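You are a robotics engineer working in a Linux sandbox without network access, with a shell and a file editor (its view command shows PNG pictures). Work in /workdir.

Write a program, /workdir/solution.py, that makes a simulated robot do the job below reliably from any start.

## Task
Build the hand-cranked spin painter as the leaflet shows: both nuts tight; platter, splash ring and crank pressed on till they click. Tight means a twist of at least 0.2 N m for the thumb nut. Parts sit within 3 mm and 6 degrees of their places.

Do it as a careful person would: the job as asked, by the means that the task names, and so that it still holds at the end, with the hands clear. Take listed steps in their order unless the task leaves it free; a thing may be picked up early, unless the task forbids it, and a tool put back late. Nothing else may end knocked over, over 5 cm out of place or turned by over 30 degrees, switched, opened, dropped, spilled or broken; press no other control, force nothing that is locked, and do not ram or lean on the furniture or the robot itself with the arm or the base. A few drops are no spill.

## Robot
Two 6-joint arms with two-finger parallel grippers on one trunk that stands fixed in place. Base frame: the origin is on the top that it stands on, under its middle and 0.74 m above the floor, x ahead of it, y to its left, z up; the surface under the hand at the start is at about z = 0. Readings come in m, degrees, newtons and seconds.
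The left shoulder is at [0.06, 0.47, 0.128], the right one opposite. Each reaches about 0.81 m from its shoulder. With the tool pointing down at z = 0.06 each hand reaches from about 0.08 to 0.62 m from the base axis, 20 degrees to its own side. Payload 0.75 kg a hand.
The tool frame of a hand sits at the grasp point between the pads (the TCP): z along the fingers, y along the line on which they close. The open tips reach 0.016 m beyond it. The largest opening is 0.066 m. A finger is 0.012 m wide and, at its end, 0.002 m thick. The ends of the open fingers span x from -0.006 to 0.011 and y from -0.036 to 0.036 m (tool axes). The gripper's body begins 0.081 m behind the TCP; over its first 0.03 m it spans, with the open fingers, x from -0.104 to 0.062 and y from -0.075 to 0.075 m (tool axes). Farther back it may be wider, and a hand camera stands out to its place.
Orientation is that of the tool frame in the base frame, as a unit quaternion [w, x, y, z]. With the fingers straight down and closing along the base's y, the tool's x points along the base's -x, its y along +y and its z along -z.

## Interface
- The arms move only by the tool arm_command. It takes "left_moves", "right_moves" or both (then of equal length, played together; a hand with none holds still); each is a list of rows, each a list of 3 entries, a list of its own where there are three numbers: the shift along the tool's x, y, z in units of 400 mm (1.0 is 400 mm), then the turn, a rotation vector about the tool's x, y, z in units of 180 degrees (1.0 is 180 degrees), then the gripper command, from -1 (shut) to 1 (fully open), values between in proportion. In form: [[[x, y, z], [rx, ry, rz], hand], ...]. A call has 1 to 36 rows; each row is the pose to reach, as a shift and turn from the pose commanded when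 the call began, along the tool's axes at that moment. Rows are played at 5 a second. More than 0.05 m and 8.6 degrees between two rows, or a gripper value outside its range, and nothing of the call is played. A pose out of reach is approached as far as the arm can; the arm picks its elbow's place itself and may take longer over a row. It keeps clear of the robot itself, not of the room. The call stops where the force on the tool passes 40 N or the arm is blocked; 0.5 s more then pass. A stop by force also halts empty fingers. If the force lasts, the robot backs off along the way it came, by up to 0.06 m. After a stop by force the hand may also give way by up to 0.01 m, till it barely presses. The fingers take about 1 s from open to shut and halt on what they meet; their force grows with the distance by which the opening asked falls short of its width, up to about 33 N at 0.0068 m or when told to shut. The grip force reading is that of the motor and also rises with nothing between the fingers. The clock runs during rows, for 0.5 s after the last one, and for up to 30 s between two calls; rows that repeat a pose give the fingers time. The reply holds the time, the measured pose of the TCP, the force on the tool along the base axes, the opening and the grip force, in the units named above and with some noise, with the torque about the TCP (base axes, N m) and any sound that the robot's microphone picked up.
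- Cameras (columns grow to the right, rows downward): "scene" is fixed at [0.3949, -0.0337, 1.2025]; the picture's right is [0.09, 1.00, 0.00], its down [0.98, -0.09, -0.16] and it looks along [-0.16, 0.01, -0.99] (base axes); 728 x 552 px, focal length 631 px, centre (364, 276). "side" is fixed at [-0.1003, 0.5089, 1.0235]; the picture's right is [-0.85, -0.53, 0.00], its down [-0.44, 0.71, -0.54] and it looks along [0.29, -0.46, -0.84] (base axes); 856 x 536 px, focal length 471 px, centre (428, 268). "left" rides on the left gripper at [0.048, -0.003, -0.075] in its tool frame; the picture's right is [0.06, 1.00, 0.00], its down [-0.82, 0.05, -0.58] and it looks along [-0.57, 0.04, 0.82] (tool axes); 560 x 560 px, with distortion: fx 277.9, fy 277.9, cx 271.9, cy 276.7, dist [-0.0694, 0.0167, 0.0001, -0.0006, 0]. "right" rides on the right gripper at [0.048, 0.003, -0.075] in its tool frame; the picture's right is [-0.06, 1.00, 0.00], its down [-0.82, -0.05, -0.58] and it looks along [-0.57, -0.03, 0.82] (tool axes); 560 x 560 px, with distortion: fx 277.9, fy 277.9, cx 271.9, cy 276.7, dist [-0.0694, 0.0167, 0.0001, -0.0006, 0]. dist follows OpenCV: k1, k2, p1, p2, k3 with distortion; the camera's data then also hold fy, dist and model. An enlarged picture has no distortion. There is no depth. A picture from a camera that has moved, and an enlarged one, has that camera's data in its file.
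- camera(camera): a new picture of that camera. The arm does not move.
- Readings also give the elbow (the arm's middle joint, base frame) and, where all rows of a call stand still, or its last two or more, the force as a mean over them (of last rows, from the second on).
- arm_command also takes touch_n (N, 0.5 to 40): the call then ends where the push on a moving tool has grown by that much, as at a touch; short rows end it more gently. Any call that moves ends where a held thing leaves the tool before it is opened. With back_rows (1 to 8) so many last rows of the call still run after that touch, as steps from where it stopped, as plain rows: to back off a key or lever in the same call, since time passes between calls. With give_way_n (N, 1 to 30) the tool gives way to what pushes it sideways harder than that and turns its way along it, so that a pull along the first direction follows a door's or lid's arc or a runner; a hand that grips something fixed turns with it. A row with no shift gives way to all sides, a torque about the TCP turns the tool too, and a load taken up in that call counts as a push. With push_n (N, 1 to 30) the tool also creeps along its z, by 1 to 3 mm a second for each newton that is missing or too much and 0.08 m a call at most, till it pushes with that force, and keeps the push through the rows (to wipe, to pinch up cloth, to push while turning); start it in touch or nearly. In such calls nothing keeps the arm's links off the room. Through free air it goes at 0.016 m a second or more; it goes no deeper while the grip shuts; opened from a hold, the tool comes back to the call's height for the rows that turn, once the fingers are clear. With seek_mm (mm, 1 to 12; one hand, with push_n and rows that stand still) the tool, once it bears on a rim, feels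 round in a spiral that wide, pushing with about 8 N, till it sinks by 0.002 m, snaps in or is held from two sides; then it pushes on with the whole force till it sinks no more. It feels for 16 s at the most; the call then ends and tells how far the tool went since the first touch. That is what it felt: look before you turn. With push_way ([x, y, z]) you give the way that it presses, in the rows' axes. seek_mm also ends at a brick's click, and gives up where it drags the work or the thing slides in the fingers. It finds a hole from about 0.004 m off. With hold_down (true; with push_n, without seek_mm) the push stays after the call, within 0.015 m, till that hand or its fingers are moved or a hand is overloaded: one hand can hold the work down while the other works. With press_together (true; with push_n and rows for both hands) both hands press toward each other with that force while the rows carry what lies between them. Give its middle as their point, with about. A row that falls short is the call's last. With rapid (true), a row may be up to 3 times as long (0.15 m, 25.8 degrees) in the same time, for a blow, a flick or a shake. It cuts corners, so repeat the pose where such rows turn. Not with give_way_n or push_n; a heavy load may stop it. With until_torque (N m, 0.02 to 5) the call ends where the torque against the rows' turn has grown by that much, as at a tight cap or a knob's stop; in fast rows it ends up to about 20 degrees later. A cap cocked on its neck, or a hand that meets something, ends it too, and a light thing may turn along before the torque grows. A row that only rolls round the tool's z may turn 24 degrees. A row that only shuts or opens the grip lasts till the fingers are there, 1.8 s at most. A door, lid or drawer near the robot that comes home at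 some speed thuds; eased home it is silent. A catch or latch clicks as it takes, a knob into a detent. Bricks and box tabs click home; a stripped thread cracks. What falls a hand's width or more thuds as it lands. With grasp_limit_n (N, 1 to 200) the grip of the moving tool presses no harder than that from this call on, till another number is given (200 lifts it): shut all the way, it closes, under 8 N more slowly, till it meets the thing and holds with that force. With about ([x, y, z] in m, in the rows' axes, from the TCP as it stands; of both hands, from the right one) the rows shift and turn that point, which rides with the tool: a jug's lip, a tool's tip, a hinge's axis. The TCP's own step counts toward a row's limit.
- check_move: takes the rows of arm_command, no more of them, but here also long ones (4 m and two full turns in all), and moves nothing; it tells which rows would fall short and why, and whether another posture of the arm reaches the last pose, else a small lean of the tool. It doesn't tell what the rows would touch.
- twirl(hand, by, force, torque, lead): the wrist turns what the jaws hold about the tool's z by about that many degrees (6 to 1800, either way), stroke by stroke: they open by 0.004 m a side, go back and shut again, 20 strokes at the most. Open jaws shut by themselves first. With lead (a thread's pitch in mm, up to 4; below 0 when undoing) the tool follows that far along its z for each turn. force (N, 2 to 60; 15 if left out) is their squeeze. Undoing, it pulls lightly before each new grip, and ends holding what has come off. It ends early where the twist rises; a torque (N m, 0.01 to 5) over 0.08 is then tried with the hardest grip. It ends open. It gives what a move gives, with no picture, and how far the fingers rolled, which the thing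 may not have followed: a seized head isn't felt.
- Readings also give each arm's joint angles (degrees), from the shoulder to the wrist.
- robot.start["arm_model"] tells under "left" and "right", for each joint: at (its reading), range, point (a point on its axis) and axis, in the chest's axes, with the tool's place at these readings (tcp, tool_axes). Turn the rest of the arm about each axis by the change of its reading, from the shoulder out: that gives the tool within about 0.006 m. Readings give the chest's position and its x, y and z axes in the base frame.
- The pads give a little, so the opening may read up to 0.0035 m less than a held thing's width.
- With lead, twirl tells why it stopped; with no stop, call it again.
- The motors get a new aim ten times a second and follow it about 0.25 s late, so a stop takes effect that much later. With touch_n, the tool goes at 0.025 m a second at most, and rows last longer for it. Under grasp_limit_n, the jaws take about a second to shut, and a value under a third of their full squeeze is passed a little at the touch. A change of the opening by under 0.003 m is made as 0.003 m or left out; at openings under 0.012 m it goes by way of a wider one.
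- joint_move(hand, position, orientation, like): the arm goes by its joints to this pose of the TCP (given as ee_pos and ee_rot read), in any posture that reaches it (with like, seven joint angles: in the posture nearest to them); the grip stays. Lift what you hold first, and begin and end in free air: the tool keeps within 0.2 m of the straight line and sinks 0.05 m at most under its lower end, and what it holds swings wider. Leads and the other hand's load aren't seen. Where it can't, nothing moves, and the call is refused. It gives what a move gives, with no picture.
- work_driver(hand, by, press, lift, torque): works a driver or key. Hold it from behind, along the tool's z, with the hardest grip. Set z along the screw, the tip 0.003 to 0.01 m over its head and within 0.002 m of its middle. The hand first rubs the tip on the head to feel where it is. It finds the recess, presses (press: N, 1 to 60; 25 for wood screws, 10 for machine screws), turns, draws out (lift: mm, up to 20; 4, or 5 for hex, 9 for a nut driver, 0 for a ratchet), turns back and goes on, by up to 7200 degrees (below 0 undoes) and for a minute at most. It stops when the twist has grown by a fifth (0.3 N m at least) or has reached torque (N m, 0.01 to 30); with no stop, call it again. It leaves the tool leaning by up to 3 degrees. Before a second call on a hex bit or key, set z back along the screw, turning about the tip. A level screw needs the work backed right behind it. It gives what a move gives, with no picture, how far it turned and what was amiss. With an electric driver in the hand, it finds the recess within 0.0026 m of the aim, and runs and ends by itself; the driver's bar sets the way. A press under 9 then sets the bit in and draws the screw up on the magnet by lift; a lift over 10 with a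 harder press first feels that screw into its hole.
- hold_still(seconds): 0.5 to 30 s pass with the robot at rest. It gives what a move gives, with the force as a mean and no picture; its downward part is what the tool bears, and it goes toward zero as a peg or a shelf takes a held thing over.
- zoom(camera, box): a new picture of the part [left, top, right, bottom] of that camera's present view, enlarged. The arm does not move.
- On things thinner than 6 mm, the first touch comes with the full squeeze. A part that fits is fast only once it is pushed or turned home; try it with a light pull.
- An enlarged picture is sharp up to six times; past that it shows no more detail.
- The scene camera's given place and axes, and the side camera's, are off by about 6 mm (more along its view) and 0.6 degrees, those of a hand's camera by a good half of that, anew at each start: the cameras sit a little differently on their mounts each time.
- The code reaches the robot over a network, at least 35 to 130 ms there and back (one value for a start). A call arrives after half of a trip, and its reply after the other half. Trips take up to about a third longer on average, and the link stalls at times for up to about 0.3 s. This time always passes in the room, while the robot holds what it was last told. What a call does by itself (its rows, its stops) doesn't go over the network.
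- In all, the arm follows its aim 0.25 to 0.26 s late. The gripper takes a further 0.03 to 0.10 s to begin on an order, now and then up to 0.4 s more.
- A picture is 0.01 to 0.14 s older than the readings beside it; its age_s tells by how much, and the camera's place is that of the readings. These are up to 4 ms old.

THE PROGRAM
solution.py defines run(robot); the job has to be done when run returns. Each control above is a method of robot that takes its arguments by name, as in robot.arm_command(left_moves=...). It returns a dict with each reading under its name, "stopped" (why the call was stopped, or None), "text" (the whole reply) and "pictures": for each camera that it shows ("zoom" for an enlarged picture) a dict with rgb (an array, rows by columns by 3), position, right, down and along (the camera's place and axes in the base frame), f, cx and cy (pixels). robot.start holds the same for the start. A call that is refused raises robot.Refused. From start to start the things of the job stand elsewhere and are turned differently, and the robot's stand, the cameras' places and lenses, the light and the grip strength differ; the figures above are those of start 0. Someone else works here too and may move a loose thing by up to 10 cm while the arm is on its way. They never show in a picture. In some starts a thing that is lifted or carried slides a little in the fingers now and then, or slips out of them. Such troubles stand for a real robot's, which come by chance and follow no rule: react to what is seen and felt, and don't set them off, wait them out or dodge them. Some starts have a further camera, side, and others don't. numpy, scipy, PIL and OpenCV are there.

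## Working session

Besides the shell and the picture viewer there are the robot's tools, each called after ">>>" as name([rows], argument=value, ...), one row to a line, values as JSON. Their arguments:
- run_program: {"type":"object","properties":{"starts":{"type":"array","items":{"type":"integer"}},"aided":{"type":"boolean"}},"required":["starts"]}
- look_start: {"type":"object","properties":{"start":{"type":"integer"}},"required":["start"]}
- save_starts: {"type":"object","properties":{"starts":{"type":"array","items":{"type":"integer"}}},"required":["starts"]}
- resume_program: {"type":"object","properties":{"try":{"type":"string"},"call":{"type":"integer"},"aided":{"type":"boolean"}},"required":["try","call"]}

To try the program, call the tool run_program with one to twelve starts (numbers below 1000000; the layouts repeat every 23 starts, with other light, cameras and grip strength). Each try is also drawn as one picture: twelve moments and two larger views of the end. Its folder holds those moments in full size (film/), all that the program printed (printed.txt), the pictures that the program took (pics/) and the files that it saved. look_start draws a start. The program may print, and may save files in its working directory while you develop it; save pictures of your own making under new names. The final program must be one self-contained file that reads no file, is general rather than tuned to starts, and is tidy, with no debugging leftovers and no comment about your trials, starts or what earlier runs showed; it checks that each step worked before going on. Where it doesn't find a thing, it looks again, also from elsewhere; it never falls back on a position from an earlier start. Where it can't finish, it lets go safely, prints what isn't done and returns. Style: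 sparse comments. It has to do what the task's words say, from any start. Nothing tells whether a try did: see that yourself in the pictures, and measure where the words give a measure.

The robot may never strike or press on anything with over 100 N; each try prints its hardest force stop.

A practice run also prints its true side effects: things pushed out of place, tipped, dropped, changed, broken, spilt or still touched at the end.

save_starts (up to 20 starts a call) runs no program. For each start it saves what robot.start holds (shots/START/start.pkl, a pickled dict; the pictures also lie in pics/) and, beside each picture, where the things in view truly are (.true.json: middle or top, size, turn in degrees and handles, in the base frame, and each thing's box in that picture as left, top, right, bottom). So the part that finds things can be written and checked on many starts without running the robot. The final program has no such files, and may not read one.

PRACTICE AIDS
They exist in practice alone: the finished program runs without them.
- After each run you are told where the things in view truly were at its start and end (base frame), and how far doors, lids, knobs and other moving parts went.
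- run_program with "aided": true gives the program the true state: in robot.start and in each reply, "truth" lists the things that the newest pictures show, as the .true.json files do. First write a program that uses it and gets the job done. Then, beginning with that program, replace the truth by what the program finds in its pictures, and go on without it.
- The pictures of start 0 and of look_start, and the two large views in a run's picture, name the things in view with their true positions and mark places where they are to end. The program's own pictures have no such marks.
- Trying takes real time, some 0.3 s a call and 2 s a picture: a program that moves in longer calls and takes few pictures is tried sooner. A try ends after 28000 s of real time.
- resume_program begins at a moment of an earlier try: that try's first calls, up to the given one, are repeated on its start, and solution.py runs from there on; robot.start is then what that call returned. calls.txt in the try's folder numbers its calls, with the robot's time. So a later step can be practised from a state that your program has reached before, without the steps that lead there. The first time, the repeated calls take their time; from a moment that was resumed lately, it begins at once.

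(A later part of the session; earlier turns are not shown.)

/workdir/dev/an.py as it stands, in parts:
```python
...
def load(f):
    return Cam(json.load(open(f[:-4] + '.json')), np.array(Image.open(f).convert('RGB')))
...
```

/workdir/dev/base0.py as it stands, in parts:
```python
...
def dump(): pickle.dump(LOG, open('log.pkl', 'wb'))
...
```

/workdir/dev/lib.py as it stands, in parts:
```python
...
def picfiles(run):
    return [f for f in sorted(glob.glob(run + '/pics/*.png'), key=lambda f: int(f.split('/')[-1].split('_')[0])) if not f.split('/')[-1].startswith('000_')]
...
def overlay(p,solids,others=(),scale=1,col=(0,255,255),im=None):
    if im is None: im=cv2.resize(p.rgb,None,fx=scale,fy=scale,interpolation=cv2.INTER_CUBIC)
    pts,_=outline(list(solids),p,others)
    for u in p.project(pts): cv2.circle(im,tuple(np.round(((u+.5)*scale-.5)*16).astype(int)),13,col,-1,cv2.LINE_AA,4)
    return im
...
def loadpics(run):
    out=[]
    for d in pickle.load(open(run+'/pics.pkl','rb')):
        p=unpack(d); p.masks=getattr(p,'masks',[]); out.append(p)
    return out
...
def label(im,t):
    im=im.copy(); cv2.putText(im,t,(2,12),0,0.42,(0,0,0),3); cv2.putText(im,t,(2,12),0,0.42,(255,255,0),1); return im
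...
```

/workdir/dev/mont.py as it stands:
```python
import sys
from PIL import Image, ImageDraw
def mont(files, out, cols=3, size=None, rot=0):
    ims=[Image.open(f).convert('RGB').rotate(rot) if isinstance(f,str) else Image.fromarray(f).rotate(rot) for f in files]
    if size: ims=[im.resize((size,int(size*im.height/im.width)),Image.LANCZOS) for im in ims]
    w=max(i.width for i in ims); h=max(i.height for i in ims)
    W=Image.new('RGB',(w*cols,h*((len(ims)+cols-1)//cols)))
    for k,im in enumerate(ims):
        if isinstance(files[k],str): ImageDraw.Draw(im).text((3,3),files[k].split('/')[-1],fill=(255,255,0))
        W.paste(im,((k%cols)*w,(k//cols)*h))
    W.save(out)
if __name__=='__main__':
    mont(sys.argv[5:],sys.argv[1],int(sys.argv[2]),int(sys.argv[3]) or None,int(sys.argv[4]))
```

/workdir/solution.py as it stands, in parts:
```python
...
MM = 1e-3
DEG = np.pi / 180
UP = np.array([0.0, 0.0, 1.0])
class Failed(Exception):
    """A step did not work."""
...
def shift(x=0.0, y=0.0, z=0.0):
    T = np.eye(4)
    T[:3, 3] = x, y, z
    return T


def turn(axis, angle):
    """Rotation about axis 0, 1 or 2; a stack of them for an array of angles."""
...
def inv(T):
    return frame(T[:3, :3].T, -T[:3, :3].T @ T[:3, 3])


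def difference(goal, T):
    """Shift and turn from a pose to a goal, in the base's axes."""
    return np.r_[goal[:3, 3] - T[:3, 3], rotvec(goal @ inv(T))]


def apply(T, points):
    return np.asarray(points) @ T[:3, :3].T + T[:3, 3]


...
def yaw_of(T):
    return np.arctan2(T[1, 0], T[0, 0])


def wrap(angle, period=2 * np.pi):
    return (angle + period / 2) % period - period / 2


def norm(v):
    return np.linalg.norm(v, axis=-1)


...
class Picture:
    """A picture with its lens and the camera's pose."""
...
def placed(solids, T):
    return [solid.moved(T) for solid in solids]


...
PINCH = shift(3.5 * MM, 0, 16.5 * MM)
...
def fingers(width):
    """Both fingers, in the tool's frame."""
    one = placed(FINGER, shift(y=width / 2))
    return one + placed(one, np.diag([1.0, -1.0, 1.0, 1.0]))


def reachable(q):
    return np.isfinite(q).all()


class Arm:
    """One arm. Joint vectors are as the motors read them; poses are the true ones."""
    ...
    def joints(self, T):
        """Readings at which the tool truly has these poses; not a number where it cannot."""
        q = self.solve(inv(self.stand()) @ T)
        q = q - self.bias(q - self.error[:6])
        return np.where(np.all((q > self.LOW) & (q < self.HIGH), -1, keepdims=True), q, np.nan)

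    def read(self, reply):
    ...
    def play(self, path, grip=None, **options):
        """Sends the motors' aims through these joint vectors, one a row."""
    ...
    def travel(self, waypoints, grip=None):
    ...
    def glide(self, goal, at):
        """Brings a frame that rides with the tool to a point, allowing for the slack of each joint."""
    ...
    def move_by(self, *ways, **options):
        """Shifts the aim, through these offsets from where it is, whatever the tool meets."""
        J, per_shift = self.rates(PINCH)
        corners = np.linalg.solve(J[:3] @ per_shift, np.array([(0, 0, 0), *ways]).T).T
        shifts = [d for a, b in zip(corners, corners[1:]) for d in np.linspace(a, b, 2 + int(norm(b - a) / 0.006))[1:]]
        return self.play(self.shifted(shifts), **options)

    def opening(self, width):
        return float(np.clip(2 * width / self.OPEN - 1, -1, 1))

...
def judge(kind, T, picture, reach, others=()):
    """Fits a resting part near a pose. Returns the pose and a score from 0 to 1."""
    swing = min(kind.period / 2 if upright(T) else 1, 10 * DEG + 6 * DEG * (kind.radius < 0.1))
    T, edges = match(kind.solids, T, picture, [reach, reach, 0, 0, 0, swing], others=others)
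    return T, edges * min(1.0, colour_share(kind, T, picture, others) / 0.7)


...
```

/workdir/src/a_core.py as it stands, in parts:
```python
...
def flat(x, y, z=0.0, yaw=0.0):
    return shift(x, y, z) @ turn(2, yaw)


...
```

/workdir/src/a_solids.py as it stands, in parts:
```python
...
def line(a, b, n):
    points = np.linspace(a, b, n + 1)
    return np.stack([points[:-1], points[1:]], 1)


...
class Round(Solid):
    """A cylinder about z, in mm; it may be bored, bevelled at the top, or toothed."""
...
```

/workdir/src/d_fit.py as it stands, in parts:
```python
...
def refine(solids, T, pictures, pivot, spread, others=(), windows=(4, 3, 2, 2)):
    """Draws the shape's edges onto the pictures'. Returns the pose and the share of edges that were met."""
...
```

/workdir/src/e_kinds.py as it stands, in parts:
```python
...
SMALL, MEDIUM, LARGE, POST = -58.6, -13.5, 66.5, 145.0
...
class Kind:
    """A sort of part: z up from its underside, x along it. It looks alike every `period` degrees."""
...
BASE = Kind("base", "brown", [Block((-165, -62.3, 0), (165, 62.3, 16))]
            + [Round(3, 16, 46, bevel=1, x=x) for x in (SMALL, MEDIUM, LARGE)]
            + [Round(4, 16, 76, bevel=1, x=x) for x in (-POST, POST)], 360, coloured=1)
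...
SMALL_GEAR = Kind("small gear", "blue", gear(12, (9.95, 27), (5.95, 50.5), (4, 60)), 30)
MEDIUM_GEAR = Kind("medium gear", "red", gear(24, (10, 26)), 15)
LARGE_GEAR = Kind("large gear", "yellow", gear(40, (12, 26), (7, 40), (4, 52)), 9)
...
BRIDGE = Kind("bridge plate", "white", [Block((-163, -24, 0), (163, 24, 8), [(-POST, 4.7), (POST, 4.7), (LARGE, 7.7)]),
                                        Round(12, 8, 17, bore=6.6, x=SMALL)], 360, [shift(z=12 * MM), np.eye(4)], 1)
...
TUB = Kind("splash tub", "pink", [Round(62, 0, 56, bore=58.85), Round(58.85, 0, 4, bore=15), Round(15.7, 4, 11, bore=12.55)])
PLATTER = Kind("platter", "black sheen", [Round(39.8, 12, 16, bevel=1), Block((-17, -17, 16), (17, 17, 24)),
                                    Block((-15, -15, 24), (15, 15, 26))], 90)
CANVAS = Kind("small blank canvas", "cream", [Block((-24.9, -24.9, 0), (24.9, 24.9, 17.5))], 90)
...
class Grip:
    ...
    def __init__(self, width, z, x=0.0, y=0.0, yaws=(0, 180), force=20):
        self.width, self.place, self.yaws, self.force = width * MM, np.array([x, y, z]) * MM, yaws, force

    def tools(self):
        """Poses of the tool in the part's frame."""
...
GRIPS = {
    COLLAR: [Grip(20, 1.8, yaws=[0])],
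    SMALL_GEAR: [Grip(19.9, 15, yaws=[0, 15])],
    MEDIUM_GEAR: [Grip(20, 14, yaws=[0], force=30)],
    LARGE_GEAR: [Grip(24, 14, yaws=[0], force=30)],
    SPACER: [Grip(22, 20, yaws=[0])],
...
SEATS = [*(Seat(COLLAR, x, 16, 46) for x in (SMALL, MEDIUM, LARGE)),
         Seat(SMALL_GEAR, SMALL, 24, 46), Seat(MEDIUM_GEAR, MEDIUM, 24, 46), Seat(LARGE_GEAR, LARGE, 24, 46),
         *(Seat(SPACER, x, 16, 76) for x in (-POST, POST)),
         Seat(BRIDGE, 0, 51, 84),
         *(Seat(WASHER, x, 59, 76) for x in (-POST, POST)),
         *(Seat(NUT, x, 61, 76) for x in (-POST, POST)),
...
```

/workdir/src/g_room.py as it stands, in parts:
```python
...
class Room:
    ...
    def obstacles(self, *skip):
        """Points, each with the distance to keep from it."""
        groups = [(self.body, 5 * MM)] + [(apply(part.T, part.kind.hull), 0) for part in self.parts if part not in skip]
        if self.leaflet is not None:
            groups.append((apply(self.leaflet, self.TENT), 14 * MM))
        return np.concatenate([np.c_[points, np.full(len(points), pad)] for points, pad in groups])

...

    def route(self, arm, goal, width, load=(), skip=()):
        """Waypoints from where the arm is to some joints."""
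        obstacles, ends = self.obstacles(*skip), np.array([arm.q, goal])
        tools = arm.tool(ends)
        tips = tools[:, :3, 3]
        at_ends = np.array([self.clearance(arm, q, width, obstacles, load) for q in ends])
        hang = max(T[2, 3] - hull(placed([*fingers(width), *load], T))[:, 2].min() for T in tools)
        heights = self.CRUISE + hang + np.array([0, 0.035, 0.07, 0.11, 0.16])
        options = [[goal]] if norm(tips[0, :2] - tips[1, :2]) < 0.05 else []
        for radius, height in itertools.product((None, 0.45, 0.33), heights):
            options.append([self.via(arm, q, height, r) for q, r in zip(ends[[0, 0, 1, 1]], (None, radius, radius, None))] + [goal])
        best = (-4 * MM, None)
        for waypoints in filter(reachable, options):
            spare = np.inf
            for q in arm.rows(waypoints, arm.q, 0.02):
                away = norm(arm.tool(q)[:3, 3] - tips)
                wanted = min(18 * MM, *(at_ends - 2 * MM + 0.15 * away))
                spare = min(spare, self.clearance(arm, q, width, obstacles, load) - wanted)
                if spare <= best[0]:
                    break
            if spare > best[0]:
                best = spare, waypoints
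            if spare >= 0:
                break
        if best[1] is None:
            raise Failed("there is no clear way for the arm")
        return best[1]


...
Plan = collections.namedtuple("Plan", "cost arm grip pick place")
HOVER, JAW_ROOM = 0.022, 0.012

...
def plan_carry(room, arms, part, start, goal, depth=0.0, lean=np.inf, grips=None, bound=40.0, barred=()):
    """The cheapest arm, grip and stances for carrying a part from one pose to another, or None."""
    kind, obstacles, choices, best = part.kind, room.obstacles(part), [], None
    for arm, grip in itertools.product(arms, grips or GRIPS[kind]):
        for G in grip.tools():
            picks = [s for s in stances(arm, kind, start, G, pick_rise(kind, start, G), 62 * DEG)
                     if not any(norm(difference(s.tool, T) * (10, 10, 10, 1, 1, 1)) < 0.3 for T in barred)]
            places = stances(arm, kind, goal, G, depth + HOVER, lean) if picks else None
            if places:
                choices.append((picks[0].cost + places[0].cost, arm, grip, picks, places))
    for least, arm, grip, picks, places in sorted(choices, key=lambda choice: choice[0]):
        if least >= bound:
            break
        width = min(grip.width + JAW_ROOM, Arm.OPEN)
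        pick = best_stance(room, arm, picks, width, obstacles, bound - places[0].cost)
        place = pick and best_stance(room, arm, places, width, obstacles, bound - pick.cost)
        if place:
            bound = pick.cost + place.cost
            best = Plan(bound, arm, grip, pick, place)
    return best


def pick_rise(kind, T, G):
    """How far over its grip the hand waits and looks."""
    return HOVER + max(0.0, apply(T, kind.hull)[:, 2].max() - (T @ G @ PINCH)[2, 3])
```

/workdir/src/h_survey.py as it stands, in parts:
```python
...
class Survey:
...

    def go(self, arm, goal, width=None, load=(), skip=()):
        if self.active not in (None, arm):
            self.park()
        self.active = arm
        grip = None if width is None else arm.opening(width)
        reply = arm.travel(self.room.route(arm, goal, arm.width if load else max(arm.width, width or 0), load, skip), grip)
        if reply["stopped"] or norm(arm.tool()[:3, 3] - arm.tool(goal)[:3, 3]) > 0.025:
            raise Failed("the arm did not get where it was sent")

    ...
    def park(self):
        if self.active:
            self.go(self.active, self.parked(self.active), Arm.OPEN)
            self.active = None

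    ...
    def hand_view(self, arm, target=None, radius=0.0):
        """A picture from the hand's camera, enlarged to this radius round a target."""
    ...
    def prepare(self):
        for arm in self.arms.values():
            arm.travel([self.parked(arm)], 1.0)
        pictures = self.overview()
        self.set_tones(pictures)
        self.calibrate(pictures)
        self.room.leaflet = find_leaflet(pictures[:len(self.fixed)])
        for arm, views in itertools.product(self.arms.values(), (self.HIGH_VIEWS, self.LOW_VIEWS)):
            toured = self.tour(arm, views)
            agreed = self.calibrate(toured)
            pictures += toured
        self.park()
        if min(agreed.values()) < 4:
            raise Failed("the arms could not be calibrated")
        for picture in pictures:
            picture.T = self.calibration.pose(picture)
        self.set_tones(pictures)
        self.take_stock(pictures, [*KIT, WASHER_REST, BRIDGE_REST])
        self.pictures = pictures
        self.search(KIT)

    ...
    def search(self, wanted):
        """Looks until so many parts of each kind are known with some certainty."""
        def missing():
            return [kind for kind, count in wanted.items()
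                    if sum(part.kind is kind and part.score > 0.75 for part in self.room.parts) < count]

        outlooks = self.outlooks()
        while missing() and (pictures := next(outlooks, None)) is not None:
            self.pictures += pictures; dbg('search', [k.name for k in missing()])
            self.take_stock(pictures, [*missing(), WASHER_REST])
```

View /workdir/v/q1.png

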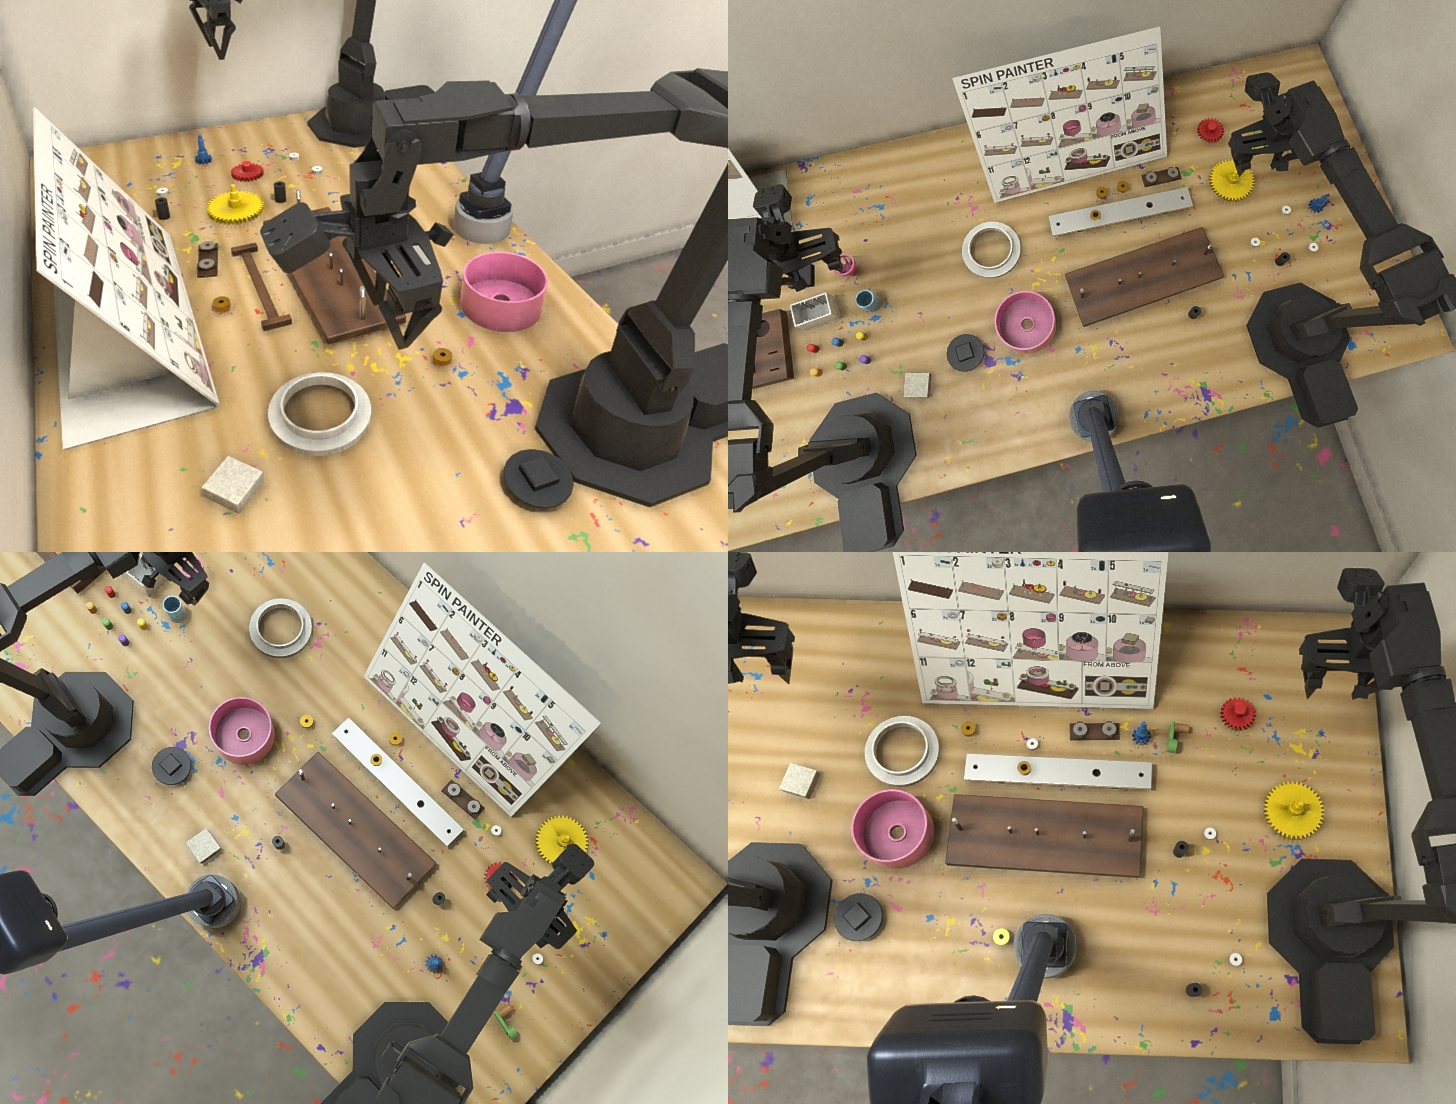

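```bash
cd /workdir && df -h . | tail -1 && du -sh runs && python - <<'E'
import re
s=open('src/h_survey.py').read()
s=s.replace("        self.pictures = pictures\n","").replace("            self.pictures += pictures; dbg('search', [k.name for k in missing()])\n","")
s=s.replace('''    def go(self, arm, goal, width=None, load=(), skip=()):
        if self.active not in (None, arm):
            self.park()
        self.active = arm
        grip = None if width is None else arm.opening(width)
        reply = arm.travel(self.room.route(arm, goal, arm.width if load else max(arm.width, width or 0), load, skip), grip)
''','''    def go(self, arm, goal, width=None, load=()):
        if not reachable(goal):
            raise Failed("a pose is out of reach")
        if self.active not in (None, arm):
            self.park()
        self.active = arm
        grip = None if width is None else arm.opening(width)
        reply = arm.travel(self.room.route(arm, goal, max(arm.width, width or 0), load), grip)
''')
open('src/h_survey.py','w').write(s)
s=open('src/g_room.py').read()
s=s.replace("def route(self, arm, goal, width, load=(), skip=()):","def route(self, arm, goal, width, load=()):").replace("obstacles, ends = self.obstacles(*skip), np.array([arm.q, goal])","obstacles, ends = self.obstacles(), np.array([arm.q, goal])")
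open('src/g_room.py','w').write(s)
E
cat > dev/devwrap.py <<'E'

import pickle, time, sys, os, io, base64, zlib, traceback
np.set_printoptions(precision=2, suppress=True, linewidth=220)
_LOGF = None
_R = None
def dbg(*a):
    global _LOGF
    if _LOGF is None: _LOGF = open('dbg.txt', 'w')
    print(f'{_R.n if _R else 0:4d}', *a, file=_LOGF, flush=True)
def pose(T): return '[%.1f %.1f %.1f | %.1f tilt %.1f]' % (*(T[:3, 3] / MM), yaw_of(T) / DEG, np.arccos(np.clip(T[2, 2], -1, 1)) / DEG)
def six(d): return '(%.2f %.2f %.2f | %.2f %.2f %.2f)' % (*(d[:3] / MM), *(d[3:] / DEG))
def _named():
    out = {'K:' + k: v for k, v in globals().items() if isinstance(v, Kind)}
    out.update({'S:%d' % i: s for i, s in enumerate(SEATS)})
    out.update({'G:%s:%d' % (k.name, i): g for k, gs in GRIPS.items() for i, g in enumerate(gs)})
    out.update({'C:' + k: v for k, v in globals().items() if isinstance(v, type) and v.__module__ == Kind.__module__})
    out['robot'] = _R
    return out
def dumps(obj):
    ids = {id(v): k for k, v in _named().items() if v is not None}
    class P(pickle.Pickler):
        def persistent_id(s, o):
            if isinstance(o, np.ndarray) and o.ndim == 3 and o.shape[0] > 200 and o.shape[1] > 200: return 'none'
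            return ids.get(id(o))
    f = io.BytesIO(); P(f).dump(obj); return zlib.compress(f.getvalue())
def loads(b):
    named = _named()
    class U(pickle.Unpickler):
        def persistent_load(s, k): return named.get(k)
    return U(io.BytesIO(zlib.decompress(b))).load()
class Recorder:
    def __init__(s, robot):
        global _R
        _R = s
        s._r, s.start, s.Refused, s.log, s.n, s.npic = robot, robot.start, robot.Refused, [], 0, 0
        s.t = 0; s.fits = []
    def __getattr__(s, name):
        def call(**kw):
            s.n += 1
            r = getattr(s._r, name)(**kw)
            s.t = r.get('time', s.t)
            if name in ('camera', 'zoom'): s.npic += 1
            s.log.append((name, kw, {k: v for k, v in r.items() if k not in ('pictures', 'truth')}))
            ex = [x for x in r['text'].split('\n') if not x.startswith(('left_', 'right_', 'chest', 'time', 'left joints', 'right joints', 'taken', 'hardest', 'stops so')) and 'of its own' not in x]
            if ex and name not in ('camera', 'zoom', 'check_move'): dbg(f'   [{name}]', ' | '.join(ex)[:400])
            return r
        return call
    def save(s):
        pickle.dump(({k: v for k, v in s.start.items() if k != 'pictures'}, s.log), open('log.pkl', 'wb'))
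        open('fits.pkl', 'wb').write(dumps(s.fits))
def checkpoint(ws, tag):
    views, links = ws.calibration.views, ws.calibration.links
    ws.calibration.views, ws.calibration.links = [], []
    open(f'ck_{tag}_{_R.n}.pkl', 'wb').write(dumps(ws))
    ws.calibration.views, ws.calibration.links = views, links
_pic_init = Picture.__init__
def _pi(self, *a):
    _pic_init(self, *a); self.no = _R.npic if _R else 0; self.call = _R.n if _R else 0
Picture.__init__ = _pi
_match = match
def match(solids, T, picture, spread, pivot=None, others=()):
    out = _match(solids, T, picture, spread, pivot, others)
    f = sys._getframe(1); names = []
    while f: names.append(f.f_code.co_name); f = f.f_back
    if _R and 'sightings' not in names:
        _R.fits.append(dict(by=names[:3], solids=solids, T=T, picture=picture, spread=spread, pivot=pivot, others=others, out=out))
        dbg('      fit', len(_R.fits) - 1, names[0] if names[0] != 'judge' else names[1], 'pic', picture.no, six(difference(out[0], T)), '%.2f' % out[1])
    return out
E
cat > src/i_hands.py <<'E'


# ---------------------------------------------------------------- handling parts

def equivalent(kind, goal, T):
    """The pose nearest to T in which a part looks as it does at the goal."""
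    D = inv(goal) @ T
    angle = np.arctan2(D[1, 0] - D[0, 1], D[0, 0] + D[1, 1])
    return goal @ turn(2, angle - wrap(angle, kind.period) if kind.period else angle)


class Handling(Survey):
    """Takes parts, carries them and lets them go."""

    def __init__(self, robot):
        super().__init__(robot)
        self.held = self.hold = self.grip = None

    @property
    def carried(self):
        """The pose of the part in the hand."""
        return self.active.tool() @ self.hold

    def close_up(self, kind, T, margin):
        points = apply(T, kind.hull)
        middle = (points.min(0) + points.max(0)) / 2
        return self.hand_view(self.active, middle, norm(points - middle).max() + margin)

    def inspect(self, part):
        """Measures a loose part from close by; one that isn't there is forgotten."""
        kind, others = part.kind, self.room.solids(part)
        picture = self.close_up(kind, part.T, 12 * MM)
        T, score = judge(kind, part.T, picture, 8 * MM, others)
        dbg('inspect', kind.name, pose(T), '%.2f' % score)
        if score < 0.4:
            self.room.parts.remove(part)
            raise Failed(f"the {kind.name} was not where it had been seen")
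        part.T, part.score = equivalent(kind, T, part.T), max(part.score, 1.0)

    def approach(self, point, at, heights, within=0.5 * MM):
        """Lowers a frame on the tool towards a point, staying at the last height until it is true over it."""
        arm = self.active
        for k, height in enumerate([*heights, *heights[-1:] * 4]):
            arm.glide(point + height * UP, at)
            miss = (arm.tool() @ at)[:3, 3] - point - height * UP
            dbg('   approach', height / MM, miss / MM)
            if k >= len(heights) - 1 and norm(miss * (1, 1, 0.5)) < within:
                break

    def take(self, part, plan):
        arm, kind, G = plan.arm, part.kind, inv(part.T) @ plan.pick.tool
        rise = pick_rise(kind, part.T, G)
        self.go(arm, plan.pick.hover, plan.grip.opening)
        self.inspect(part)
        if norm(difference(part.T @ G, arm.tool())[3:]) > 2 * DEG:
            self.go(arm, arm.joints(shift(z=rise) @ part.T @ G))
        pinch = (part.T @ G @ PINCH)[:3, 3]
        self.approach(pinch, PINCH, [rise - 8 * MM, *[rise - HOVER] * int(rise > 0.035), 4 * MM, 0.0], 0.9 * MM)
        arm.play([arm.aim] * 3, -1.0, grasp_limit_n=plan.grip.force)
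        dbg('grasp width', arm.width, plan.grip.width, arm.reply[arm.side + '_grasp_force'])
        self.room.parts.remove(part)
        self.held, self.grip, self.hold = part, plan.grip, inv(arm.tool()) @ part.T
        self.hold[1, 3] -= apply(self.hold, plan.grip.place)[1]
        arm.move_by(rise * UP)
        self.feel()

    def feel(self):
        """Measures how the part lies in the fingers."""
        arm, kind = self.active, self.held.kind
        if not -4.5 * MM < arm.width - self.grip.width < 3 * MM:
            raise Failed(f"the {kind.name} is not in the fingers")
        picture = self.close_up(kind, self.carried, 6 * MM)
        tool = arm.tool(picture.joints)
        spin = 3 * DEG * (kind.period > 0)
        pivot = tool @ self.hold @ shift(*self.grip.place)
        T, score = match(kind.solids, tool @ self.hold, picture, [2 * MM, 2 * MM, 2 * MM, 3 * DEG, 3 * DEG, spin], pivot)
        dbg('feel', kind.name, six(difference(inv(tool) @ T, self.hold)), '%.2f' % score, 'width', arm.width)
        self.hold = inv(tool) @ T

    def carry(self, goal, tool, rise, within=1.2 * DEG):
        """Brings the held part over a pose, with the tool about as planned. Returns that pose."""
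        arm, kind = self.active, self.held.kind
        for k in range(4):
            goal = equivalent(kind, goal, tool @ self.hold)
            off = difference(shift(z=rise) @ goal, self.carried)
            dbg('   carry', six(off))
            if k and norm(off[3:]) < within:
                break
            self.go(arm, arm.joints(shift(z=rise) @ goal @ inv(self.hold)), load=placed(kind.solids, self.hold))
            self.feel()
        return goal

    def release(self, T, rise):
        arm, part = self.active, self.held
        arm.play([arm.aim] * 2, arm.opening(self.grip.opening))
        part.T, self.held = T, None
        self.room.parts.append(part)
        arm.move_by(rise * UP)
E
cat > src/j_build.py <<'E'


# ---------------------------------------------------------------- building

class Workshop(Handling):
    def __init__(self, robot):
        super().__init__(robot)
        self.fitted = {}

    def part(self, kind):
        return max((part for part in self.room.parts if part.kind is kind), key=lambda part: (part.fitted, part.score))

    def shift_work(self, D):
        for part in self.room.parts:
            if part.fitted:
                part.T = D @ part.T

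    def goal(self, seat):
        base, host = self.part(BASE), self.part(seat.host)
        T = base.T @ seat.at
        if seat.host not in (BASE, BRIDGE):
            T[:2, 3] = host.T[:2, 3]
        if seat.host is BRIDGE:
            T[:2, 3] = (host.T @ seat.at)[:2, 3]
        if seat.kind is CANVAS:
            T[:3, :3] = host.T[:3, :3]
        if seat.kind in MESHES:
            other = self.part(MESHES[seat.kind])
            phase = wrap(yaw_of(other.T) - yaw_of(base.T), other.kind.period) / other.kind.period
            T = T @ turn(2, np.pi + (0.5 - phase) * seat.kind.period)
        return T

    def sight(self, seat):
        """Measures the work, then the pin or rim that takes this seat's part."""
        arm, base, host = self.active, self.part(BASE), self.part(seat.host)
        work = [part for part in self.room.parts if part.fitted]
        solids = placed([solid for part in work for solid in part.solids], inv(base.T))
        T, score = match(solids, base.T, self.hand_view(arm), [6 * MM, 6 * MM, 0, 0, 0, 1.5 * DEG],
                         self.goal(seat), self.room.solids(*work))
        self.shift_work(T @ inv(base.T))
        if seat.kind is BRIDGE:
            return
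        mouth = self.goal(seat)[:3, 3] + seat.depth * UP
        pegs = [solid for solid in host.kind.solids[seat.host in (BASE, BRIDGE):] if norm((host.T @ solid.at)[:2, 3] - mouth[:2]) < 3 * MM]
        picture = self.hand_view(arm, mouth, 20 * MM + (host.kind.radius if seat.host in (PLATTER, TUB) else 0))
        swing = min(host.kind.period / 2, 4 * DEG) if seat.host not in (BASE, BRIDGE) else 0
        T, score = match(pegs, host.T, picture, [2.5 * MM, 2.5 * MM, 0, 0, 0, swing], others=self.room.solids(host))
        if host is base:
            self.shift_work(T @ inv(base.T))
        else:
            host.T = T
        if seat.kind in MESHES:
            other = self.part(MESHES[seat.kind])
            other.T = match(other.kind.solids, other.T, self.close_up(other.kind, other.T, 5 * MM),
                            [1 * MM, 1 * MM, 0, 0, 0, other.kind.period / 2], others=self.room.solids(other))[0]

    def insert(self, seat, goal):
        arm = self.active
        mouth = goal[:3, 3] + seat.depth * UP
        self.approach(mouth, self.hold, [12 * MM, 6 * MM, 2.5 * MM])
        for way in (min(9 * MM, seat.depth + 4 * MM), None):
            way = way or (self.carried[2, 3] - goal[2, 3] + 2 * MM)
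            arm.move_by(-way * UP)
            dbg('   insert', six(difference(self.carried, goal)), arm.force)

    def check(self, seat, part):
        kind = part.kind
        picture = self.close_up(kind, part.T, 10 * MM)
        T, score = match(kind.solids, part.T, picture, [1 * MM, 1 * MM, 5 * MM, 0, 0, min(kind.period / 2, 4 * DEG)], others=self.room.solids(part))
        dbg('check', kind.name, six(difference(T, part.T)), '%.2f' % score)
        part.fitted = True

    def fit(self, seat):
        part = max((part for part in self.room.parts if part.kind is seat.kind and not part.fitted), key=lambda part: part.score)
        t = time.time()
        plan = plan_carry(self.room, self.arms.values(), part, part.T, self.goal(seat), seat.depth)
        dbg('plan', seat.kind.name, pose(part.T), plan and (plan.arm.side, round(plan.pick.cost, 1), round(plan.place.cost, 1), plan.arm.joints(plan.pick.tool) / DEG, plan.arm.joints(plan.place.tool) / DEG), round(time.time() - t, 1))
        self.go(plan.arm, plan.place.hover, Arm.OPEN)
        self.sight(seat)
        self.take(part, plan)
        goal = self.carry(self.goal(seat), plan.place.tool, seat.depth + HOVER)
        self.insert(seat, goal)
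        self.release(goal, seat.depth + HOVER)
        self.check(seat, part)
E
python - <<'E'
s=open('/workdir/src/e_kinds.py').read()
s=s.replace("""        self.width, self.place, self.yaws, self.force = width * MM, np.array([x, y, z]) * MM, yaws, force
""","""        self.width, self.place, self.yaws, self.force = width * MM, np.array([x, y, z]) * MM, yaws, force
        self.opening = min(self.width + 12 * MM, Arm.OPEN)
""")
s+="MESHES = {MEDIUM_GEAR: SMALL_GEAR, LARGE_GEAR: MEDIUM_GEAR}\n"
open('/workdir/src/e_kinds.py','w').write(s)
s=open('/workdir/src/g_room.py').read()
s=s.replace("HOVER, JAW_ROOM = 0.022, 0.012","HOVER = 0.022").replace("        width = min(grip.width + JAW_ROOM, Arm.OPEN)\n","").replace("picks, width, obstacles, bound - places","picks, grip.opening, obstacles, bound - places").replace("places, width, obstacles, bound - pick.cost","places, grip.opening, obstacles, bound - pick.cost")
open('/workdir/src/g_room.py','w').write(s)
E
cat > dev/main.py <<'E'

def run(robot):
    robot = Recorder(robot); t = time.time()
    try:
        if STATE:
            ws = loads(base64.b64decode(STATE)); robot.n = CALL
        else:
            ws = Workshop(robot); ws.prepare(); ws.part(BASE).fitted = True
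            for p in ws.room.parts: dbg(p.kind.name, pose(p.T), round(p.score, 2))
        for k in range(FIRST, LAST):
            checkpoint(ws, k); dbg('==== seat', k, SEATS[k].kind.name, 'real', round(time.time() - t), 'clock', robot.t)
            ws.fit(SEATS[k])
        checkpoint(ws, LAST)
    except Exception:
        dbg(traceback.format_exc()); print(traceback.format_exc()[-300:])
    finally:
        robot.save()
E
cat > dev/mk.py <<'E'
"""mk.py [last] | mk.py last run first [main]"""
import sys, glob, base64
a=sys.argv[1:]; last=int(a[0]) if a else 18
head="STATE, CALL, FIRST, LAST = None, 0, 0, %d\n"%last
if len(a)>2:
    f=sorted(glob.glob(f'/workdir/runs/{a[1]}/ck_{a[2]}_*.pkl'))[0]; call=int(f[:-4].split('_')[-1])
    head="STATE, CALL, FIRST, LAST = %r, %d, %d, %d\n"%(base64.b64encode(open(f,'rb').read()).decode(),call,int(a[2].rstrip('abc')),last); print('resume',a[1],'call',call)
main=a[3] if len(a)>3 else 'main'
open('/workdir/solution.py','w').write(''.join(open(f).read() for f in sorted(glob.glob('/workdir/src/*.py')))+open('/workdir/dev/devwrap.py').read()+head+open(f'/workdir/dev/{main}.py').read())
E
python dev/mk.py 8 && python -c "import solution" && head -5 runs/017_start1/calls.txt && tail -3 runs/017_start1/calls.txt
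```

```text
/dev/vda        252G  2.4G   79G   3% /
927M	runs
1 0.8 s joint_move
2 2.6 s arm_command
3 3.5 s joint_move
4 7.1 s arm_command
5 7.2 s camera
67 105.3 s arm_command
68 105.4 s camera
69 111.2 s arm_command
```

>>> run_program(starts=[1])

```text
start 1: the program ran to its end; ended at 194 s after 121 calls; force stops 0; side effects: none; picture: runs/018_start1/film.png
truly, at the start (base frame, m): spinner base middle [0.304, 0.041, 0.038], turned -91.0 degrees; axle collar middle [0.163, -0.239, 0.004], turned 23.0 degrees; axle collar middle [0.256, -0.245, 0.004], turned -104.0 degrees; axle collar middle [0.105, -0.321, 0.004], turned 96.0 degrees; large gear middle [0.373, -0.226, 0.026], turned -90.0 degrees; medium gear middle [0.446, -0.415, 0.013], turned 97.0 degrees; small gear middle [0.221, -0.163, 0.03], turned 21.0 degrees; bridge plate middle [0.411, 0.012, 0.02], turned -89.0 degrees; long spacer middle [0.126, -0.062, 0.018], turned 134.0 degrees; washer middle [0.492, 0.01, 0.014], turned -86.0 degrees; long spacer middle [0.28, -0.475, 0.018], turned 134.0 degrees; washer middle [0.496, -0.041, 0.014], turned -86.0 degrees; splash tub middle [0.272, 0.311, 0.028], turned -90.0 degrees; small blank canvas middle [0.142, 0.104, 0.009], turned 60.0 degrees; thumb nut middle [0.48, 0.084, 0.007], turned -100.0 degrees; thumb nut middle [0.162, 0.036, 0.007], turned -52.0 degrees
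truly, at the end (base frame, m): spinner base middle [0.302, 0.036, 0.038], turned -90.0 degrees; axle collar middle [0.302, 0.049, 0.022], turned 113.0 degrees; axle collar middle [0.307, 0.107, 0.022], turned -83.0 degrees; axle collar middle [0.105, -0.321, 0.004], turned 96.0 degrees; large gear middle [0.373, -0.226, 0.026], turned -90.0 degrees; medium gear middle [0.446, -0.415, 0.013], turned 97.0 degrees; small gear middle [0.221, -0.163, 0.03], turned 21.0 degrees; bridge plate middle [0.411, 0.012, 0.02], turned -89.0 degrees; long spacer middle [0.126, -0.062, 0.018], turned 134.0 degrees; washer middle [0.492, 0.01, 0.014], turned -86.0 degrees; long spacer middle [0.28, -0.475, 0.018], turned 134.0 degrees; washer middle [0.496, -0.041, 0.014], turned -86.0 degrees; splash tub middle [0.272, 0.311, 0.028], turned -90.0 degrees; small blank canvas middle [0.142, 0.104, 0.009], turned 60.0 degrees; thumb nut middle [0.48, 0.084, 0.007], turned -100.0 degrees; thumb nut middle [0.162, 0.036, 0.007], turned -52.0 degrees
elf.room.route(arm, goal, max(arm.width, width or 0), load), grip)
                       ~~~~~~~~~~~~~~~^^^^^^^^^^^^^^^^^^^^^^^^^^^^^^^^^^^^^^^^^^^^^
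  File "solution.py", line 1060, in route
    raise Failed("there is no clear way for the arm")
<run_path>.Failed: there is no clear way for the arm
```

```bash
cd /workdir && grep -v 'fit .* \(find_leaflet\)' runs/018_start1/dbg.txt | sed -n '22,200p' | cut -c1-220
```

```text
  69 ==== seat 0 axle collar real 92 clock 108.0
  69 plan axle collar [256.5 -246.0 0.0 | 0.0 tilt 0.0] ('right', np.float64(1.8), np.float64(1.8), array([ 49.34,  -6.13, 144.6 ,  -3.7 ,  21.9 ,  13.36]), array([65.13, 45.99, 57.73,  4.74, 56.79, -6.2 ])) 0.0
  71       fit 1 sight pic 32 (-0.20 0.62 0.00 | 0.00 0.00 0.01) 0.73
  72       fit 2 sight pic 33 (0.13 0.56 0.00 | 0.00 0.00 0.00) 0.80
  74       fit 3 inspect pic 34 (0.33 0.14 0.00 | 0.00 0.00 0.00) 0.84
  74 inspect axle collar [256.9 -245.8 0.0 | 0.0 tilt 0.0] 0.84
  75    approach 18.489899283371656 [-1.18 -1.25 -3.62]
  76    approach 4.0 [0.81 0.54 0.58]
  77    approach 0.0 [ 0.24  0.87 -0.02]
  78    approach 0.0 [-0.22 -0.05 -0.59]
  79 grasp width 0.0184 0.02 19.4
  81       fit 4 feel pic 35 (0.33 -0.87 0.28 | 0.20 -0.18 0.00) 0.79
  81 feel axle collar (0.26 -0.85 -0.39 | -0.02 -0.27 0.01) 0.79 width 0.0184
  81    carry (50.66 352.03 47.22 | 0.79 -0.24 29.88)
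  83       fit 5 feel pic 36 (-0.09 -0.04 0.03 | 0.03 -0.00 -0.00) 0.80
  83 feel axle collar (0.05 0.08 -0.05 | -0.00 -0.03 0.00) 0.80 width 0.0184
  83    carry (0.28 -1.17 -4.17 | -0.60 0.22 -0.13)
  84    approach 12.0 [-0.95 -2.02 -3.01]
  85    approach 6.0 [-0.22 -1.02 -1.98]
  86    approach 2.5 [-0.2  -0.34 -1.02]
  87    approach 2.5 [-0.31 -0.6  -0.92]
  88    approach 2.5 [0.31 0.23 0.18]
  89    insert (1.74 3.22 30.74 | 0.62 -0.07 0.37) [1.  1.4 4.1]
  90    insert (2.88 8.39 4.72 | 1.97 -0.40 0.41) [0.5 4.6 6.7]
  93       fit 6 check pic 37 (1.17 0.94 0.57 | 0.00 0.00 0.00) 0.17
  93 check axle collar (1.17 0.94 0.57 | 0.00 0.00 0.00) 0.17
  93 ==== seat 1 axle collar real 123 clock 155.4
  93 plan axle collar [163.9 -239.6 0.0 | 0.0 tilt 0.0] ('right', np.float64(0.0), np.float64(0.7), array([ 65.41,  -3.  , 138.29,   1.02,  45.07,  -4.68]), array([ 64.8 ,  54.4 ,  39.76,   1.21,  86.1 , -95.21])) 0.0
  95       fit 7 sight pic 38 (-1.92 -4.90 0.00 | 0.00 0.00 0.20) 0.48
  96       fit 8 sight pic 39 (-0.40 0.14 0.00 | 0.00 0.00 0.00) 0.75
  98       fit 9 inspect pic 40 (0.22 0.04 0.00 | 0.00 0.00 0.00) 0.86
  98 inspect axle collar [164.2 -239.6 0.0 | 0.0 tilt 0.0] 0.86
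  99    approach 20.2 [ 0.52 -1.54 -3.18]
 100    approach 4.0 [ 0.14  0.32 -0.41]
 101    approach 0.0 [-0.1   0.23  0.34]
 102 grasp width 0.0187 0.02 19.5
 104       fit 10 feel pic 41 (0.97 0.37 0.17 | 0.09 -0.10 0.00) 0.85
 104 feel axle collar (-0.61 -0.83 -0.19 | 0.07 -0.11 0.00) 0.85 width 0.0187
 104    carry (140.80 294.43 45.42 | 1.23 0.54 89.78)
 106       fit 11 feel pic 42 (-0.01 -0.01 0.07 | -0.01 -0.07 -0.00) 0.77
 106 feel axle collar (-0.00 0.01 -0.07 | 0.01 0.07 -0.00) 0.77 width 0.0187
 106    carry (-0.19 -1.22 -6.98 | -0.56 0.29 -0.11)
 107    approach 12.0 [-1.21 -2.76 -3.37]
 108    approach 6.0 [ 0.06 -0.12  0.75]
 109    approach 2.5 [-0.28 -0.7  -1.25]
 110    approach 2.5 [0.28 0.53 4.56]
 111    approach 2.5 [1.09 1.13 2.45]
 112    approach 2.5 [ 0.23  0.05 -1.56]
 113    approach 2.5 [ 0.23  0.05 -1.56]
 114    insert (0.49 0.65 29.27 | 1.05 -0.42 0.16) [ 4.8 10.   0.8]
 115    insert (0.26 -0.11 2.29 | 1.41 -0.56 0.16) [2.6 4.6 2.2]
 118       fit 12 check pic 43 (-0.62 -1.80 2.16 | 0.00 0.00 0.00) 0.65
 118 check axle collar (-0.62 -1.80 2.16 | 0.00 0.00 0.00) 0.65
 118 ==== seat 2 axle collar real 150 clock 188.5
 118 plan axle collar [106.0 -322.3 0.0 | 0.0 tilt 0.0] ('right', np.float64(0.4), np.float64(0.4), array([ 72.82, -13.21, 150.14,   0.71,  53.52,   2.96]), array([60.53, 44.01, 60.  ,  1.48, 86.23,  5.36])) 0.1
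 120       fit 13 sight pic 44 (-0.13 -1.14 0.00 | 0.00 0.00 -0.04) 0.60
 121       fit 14 sight pic 45 (0.02 -0.51 0.00 | 0.00 0.00 0.00) 0.75
 121 Traceback (most recent call last):
  File "solution.py", line 1541, in run
    ws.fit(SEATS[k])
    ~~~~~~^^^^^^^^^^
  File "solution.py", line 1456, in fit
    self.take(part, plan)
    ~~~~~~~~~^^^^^^^^^^^^
  File "solution.py", line 1331, in take
    self.go(arm, plan.pick.hover, plan.grip.opening)
    ~~~~~~~^^^^^^^^^^^^^^^^^^^^^^^^^^^^^^^^^^^^^^^^^
  File "solution.py", line 1144, in go
    reply = arm.travel(self.room.route(arm, goal, max(arm.width, width or 0), load), grip)
                       ~~~~~~~~~~~~~~~^^^^^^^^^^^^^^^^^^^^^^^^^^^^^^^^^^^^^^^^^^^^^
  File "solution.py", line 1060, in route
    raise Failed("there is no clear way for the arm")
<run_path>.Failed: there is no clear way for the arm
```

```bash
cd /workdir && cat >> dev/lib.py <<'E'
exec(open('/workdir/dev/devwrap.py').read().split('_pic_init')[0]); dbg=print
def picfile(run, call):
    return None
def loadfits(run):
    run='/workdir/runs/'+run
    fits=loads(open(run+'/fits.pkl','rb').read()); files=picfiles(run)
    npic=max(f['picture'].no for f in fits)
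    log=pickle.load(open(run+'/log.pkl','rb'))[1]; total=sum(n in('camera','zoom') for n,_,_ in log)
    for f in fits:
        p=f['picture']
        if p.rgb is None:
            p.file=files[len(files)-total+p.no-1]; p.rgb=np.array(Image.open(p.file).convert('RGB')); p.__dict__.pop('tones',None)
    return fits
def viewfits(run, ids, out='v/f.png', cols=3, size=500, plain=False):
    fits=loadfits(run); ims=[]
    for i in ids:
        f=fits[i]; p=f['picture']; sc=size/p.rgb.shape[1]
        im=cv2.resize(p.rgb,None,fx=sc,fy=sc,interpolation=cv2.INTER_AREA if sc<1 else cv2.INTER_CUBIC)
        if not plain: im=overlay(p,placed(f['solids'],f['out'][0]),f['others'],sc,im=im)
        ims.append(label(im,'%d %s %.2f'%(i,f['by'][0],f['out'][1])))
    mont(ims,'/workdir/'+out,min(cols,len(ims)))
E
cat > dev/vf.py <<'E'
import sys; sys.path.insert(0,'/workdir/dev')
from lib import *
a=sys.argv[1:]
viewfits(a[0],[int(x) for x in a[1].split(',')],cols=int(a[2]) if len(a)>2 else 3,size=int(a[3]) if len(a)>3 else 500,plain=len(a)>4)
E
python dev/vf.py 018_start1 1,2,5,7,8,12 3 520
```

```text
(no output)
```

View /workdir/v/f.png

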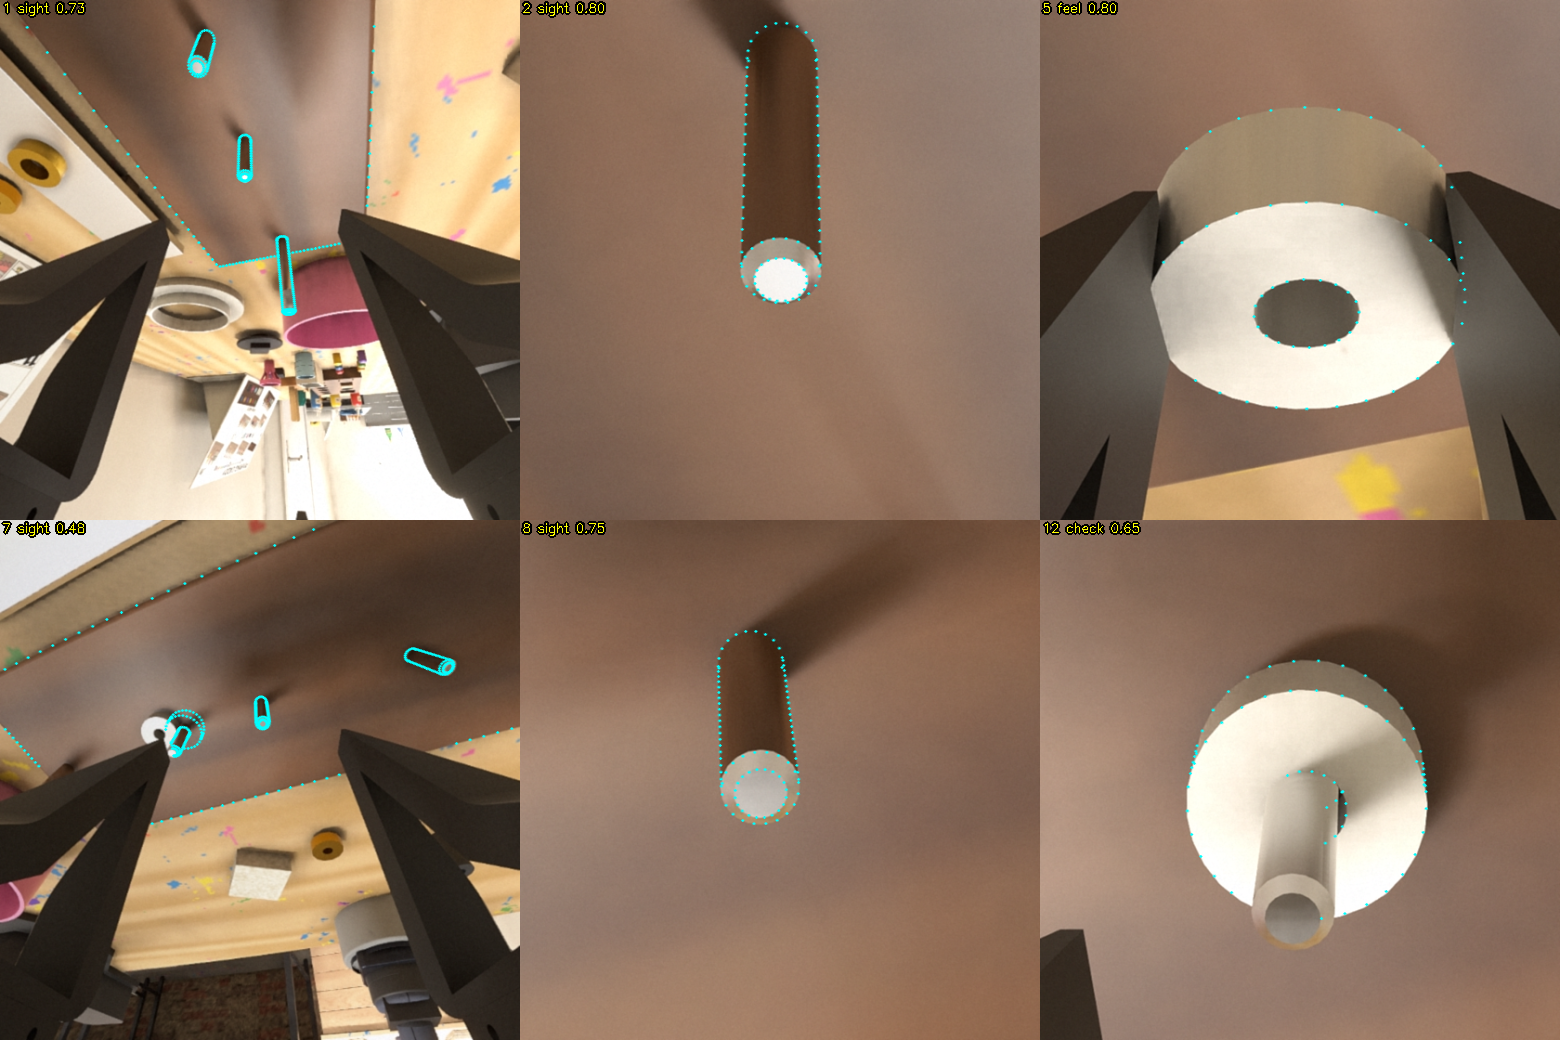

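```bash
cd /workdir && cat > dev/q2.py <<'E'
import sys; sys.path.insert(0,'/workdir/dev')
from lib import *
class Lines(Solid):
    def __init__(s,lines): s.lines=lines
    def crosses(s,a,b): return np.zeros(len(a),bool)
for s,(x,y,yaw) in {1:(305.55,40.1,-91),4:(274.46,14.36,-88),5:(300.41,-89.39,-88),7:(262.21,-181.88,-85),10:(190.66,12.38,-92)}.items():
    P=[p for p in loadpics(f'runs/017_start{s}') if p.joints is not None]
    A=Arm.__new__(Arm)
    T=flat(x*MM,y*MM,0,yaw*DEG)
    T,sc=refine(BASE.solids,T,P,T,np.array([3*MM,3*MM,0,0,0,DEG]))
    out=[]
    rect=np.array([(-165,-62.3),(165,-62.3),(165,62.3),(-165,62.3),(-165,-62.3)])
    top=Lines(np.concatenate([line([*a,17],[*b,17],30) for a,b in zip(rect,rect[1:])])*MM)
    U,sc=refine([top],T,P,T,np.array([3*MM,3*MM,3*MM,0,0,DEG])); out.append('board %.1f(%.2f)'%(17+U[2,3]/MM,sc))
    T=U.copy(); T[2,3]=0
    for xx,r,z in [(SMALL,3,47),(MEDIUM,3,47),(LARGE,3,47),(-POST,4,76),(POST,4,76)]:
        sol=Round(r,z-6,z,bevel=1,x=xx); sol.lines=sol.lines[len(sol.lines)//3:]
        V,sc=refine([sol],T,P,T,np.array([3*MM,3*MM,3*MM,0,0,0]),windows=(3,2,2,1.5)); D=inv(T)@V
        out.append('[%.1f %.1f %.1f (%.2f)]'%(xx+D[0,3]/MM,D[1,3]/MM,z+D[2,3]/MM,sc))
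    print(s,*out)
E
python dev/q2.py
```

```text
1 board 16.7(0.60) [-58.8 -0.0 47.1 (0.48)] [-13.4 -0.0 47.1 (0.48)] [67.2 0.0 46.8 (0.47)] [-145.0 -0.1 76.5 (0.38)] [145.4 -0.1 76.3 (0.35)]
4 board 16.5(0.64) [-58.9 0.0 47.1 (0.51)] [-13.4 -0.1 47.2 (0.54)] [67.0 -0.1 47.0 (0.52)] [-145.0 -0.1 76.5 (0.39)] [145.1 -0.0 76.3 (0.40)]
5 board 16.4(0.68) [-59.1 -0.0 46.9 (0.50)] [-13.7 0.0 46.9 (0.57)] [66.7 -0.0 47.1 (0.48)] [-145.3 -0.1 76.2 (0.49)] [144.8 0.0 76.1 (0.41)]
7 board 16.5(0.72) [-59.1 0.1 46.8 (0.50)] [-13.7 0.1 46.9 (0.50)] [66.8 -0.0 46.6 (0.49)] [-145.3 0.1 76.2 (0.51)] [145.1 -0.1 76.0 (0.35)]
10 board 16.2(0.61) [-58.9 0.0 46.8 (0.45)] [-13.5 -0.0 46.9 (0.40)] [66.9 -0.0 46.8 (0.44)] [-145.0 0.0 76.2 (0.53)] [145.0 0.0 76.0 (0.52)]
```

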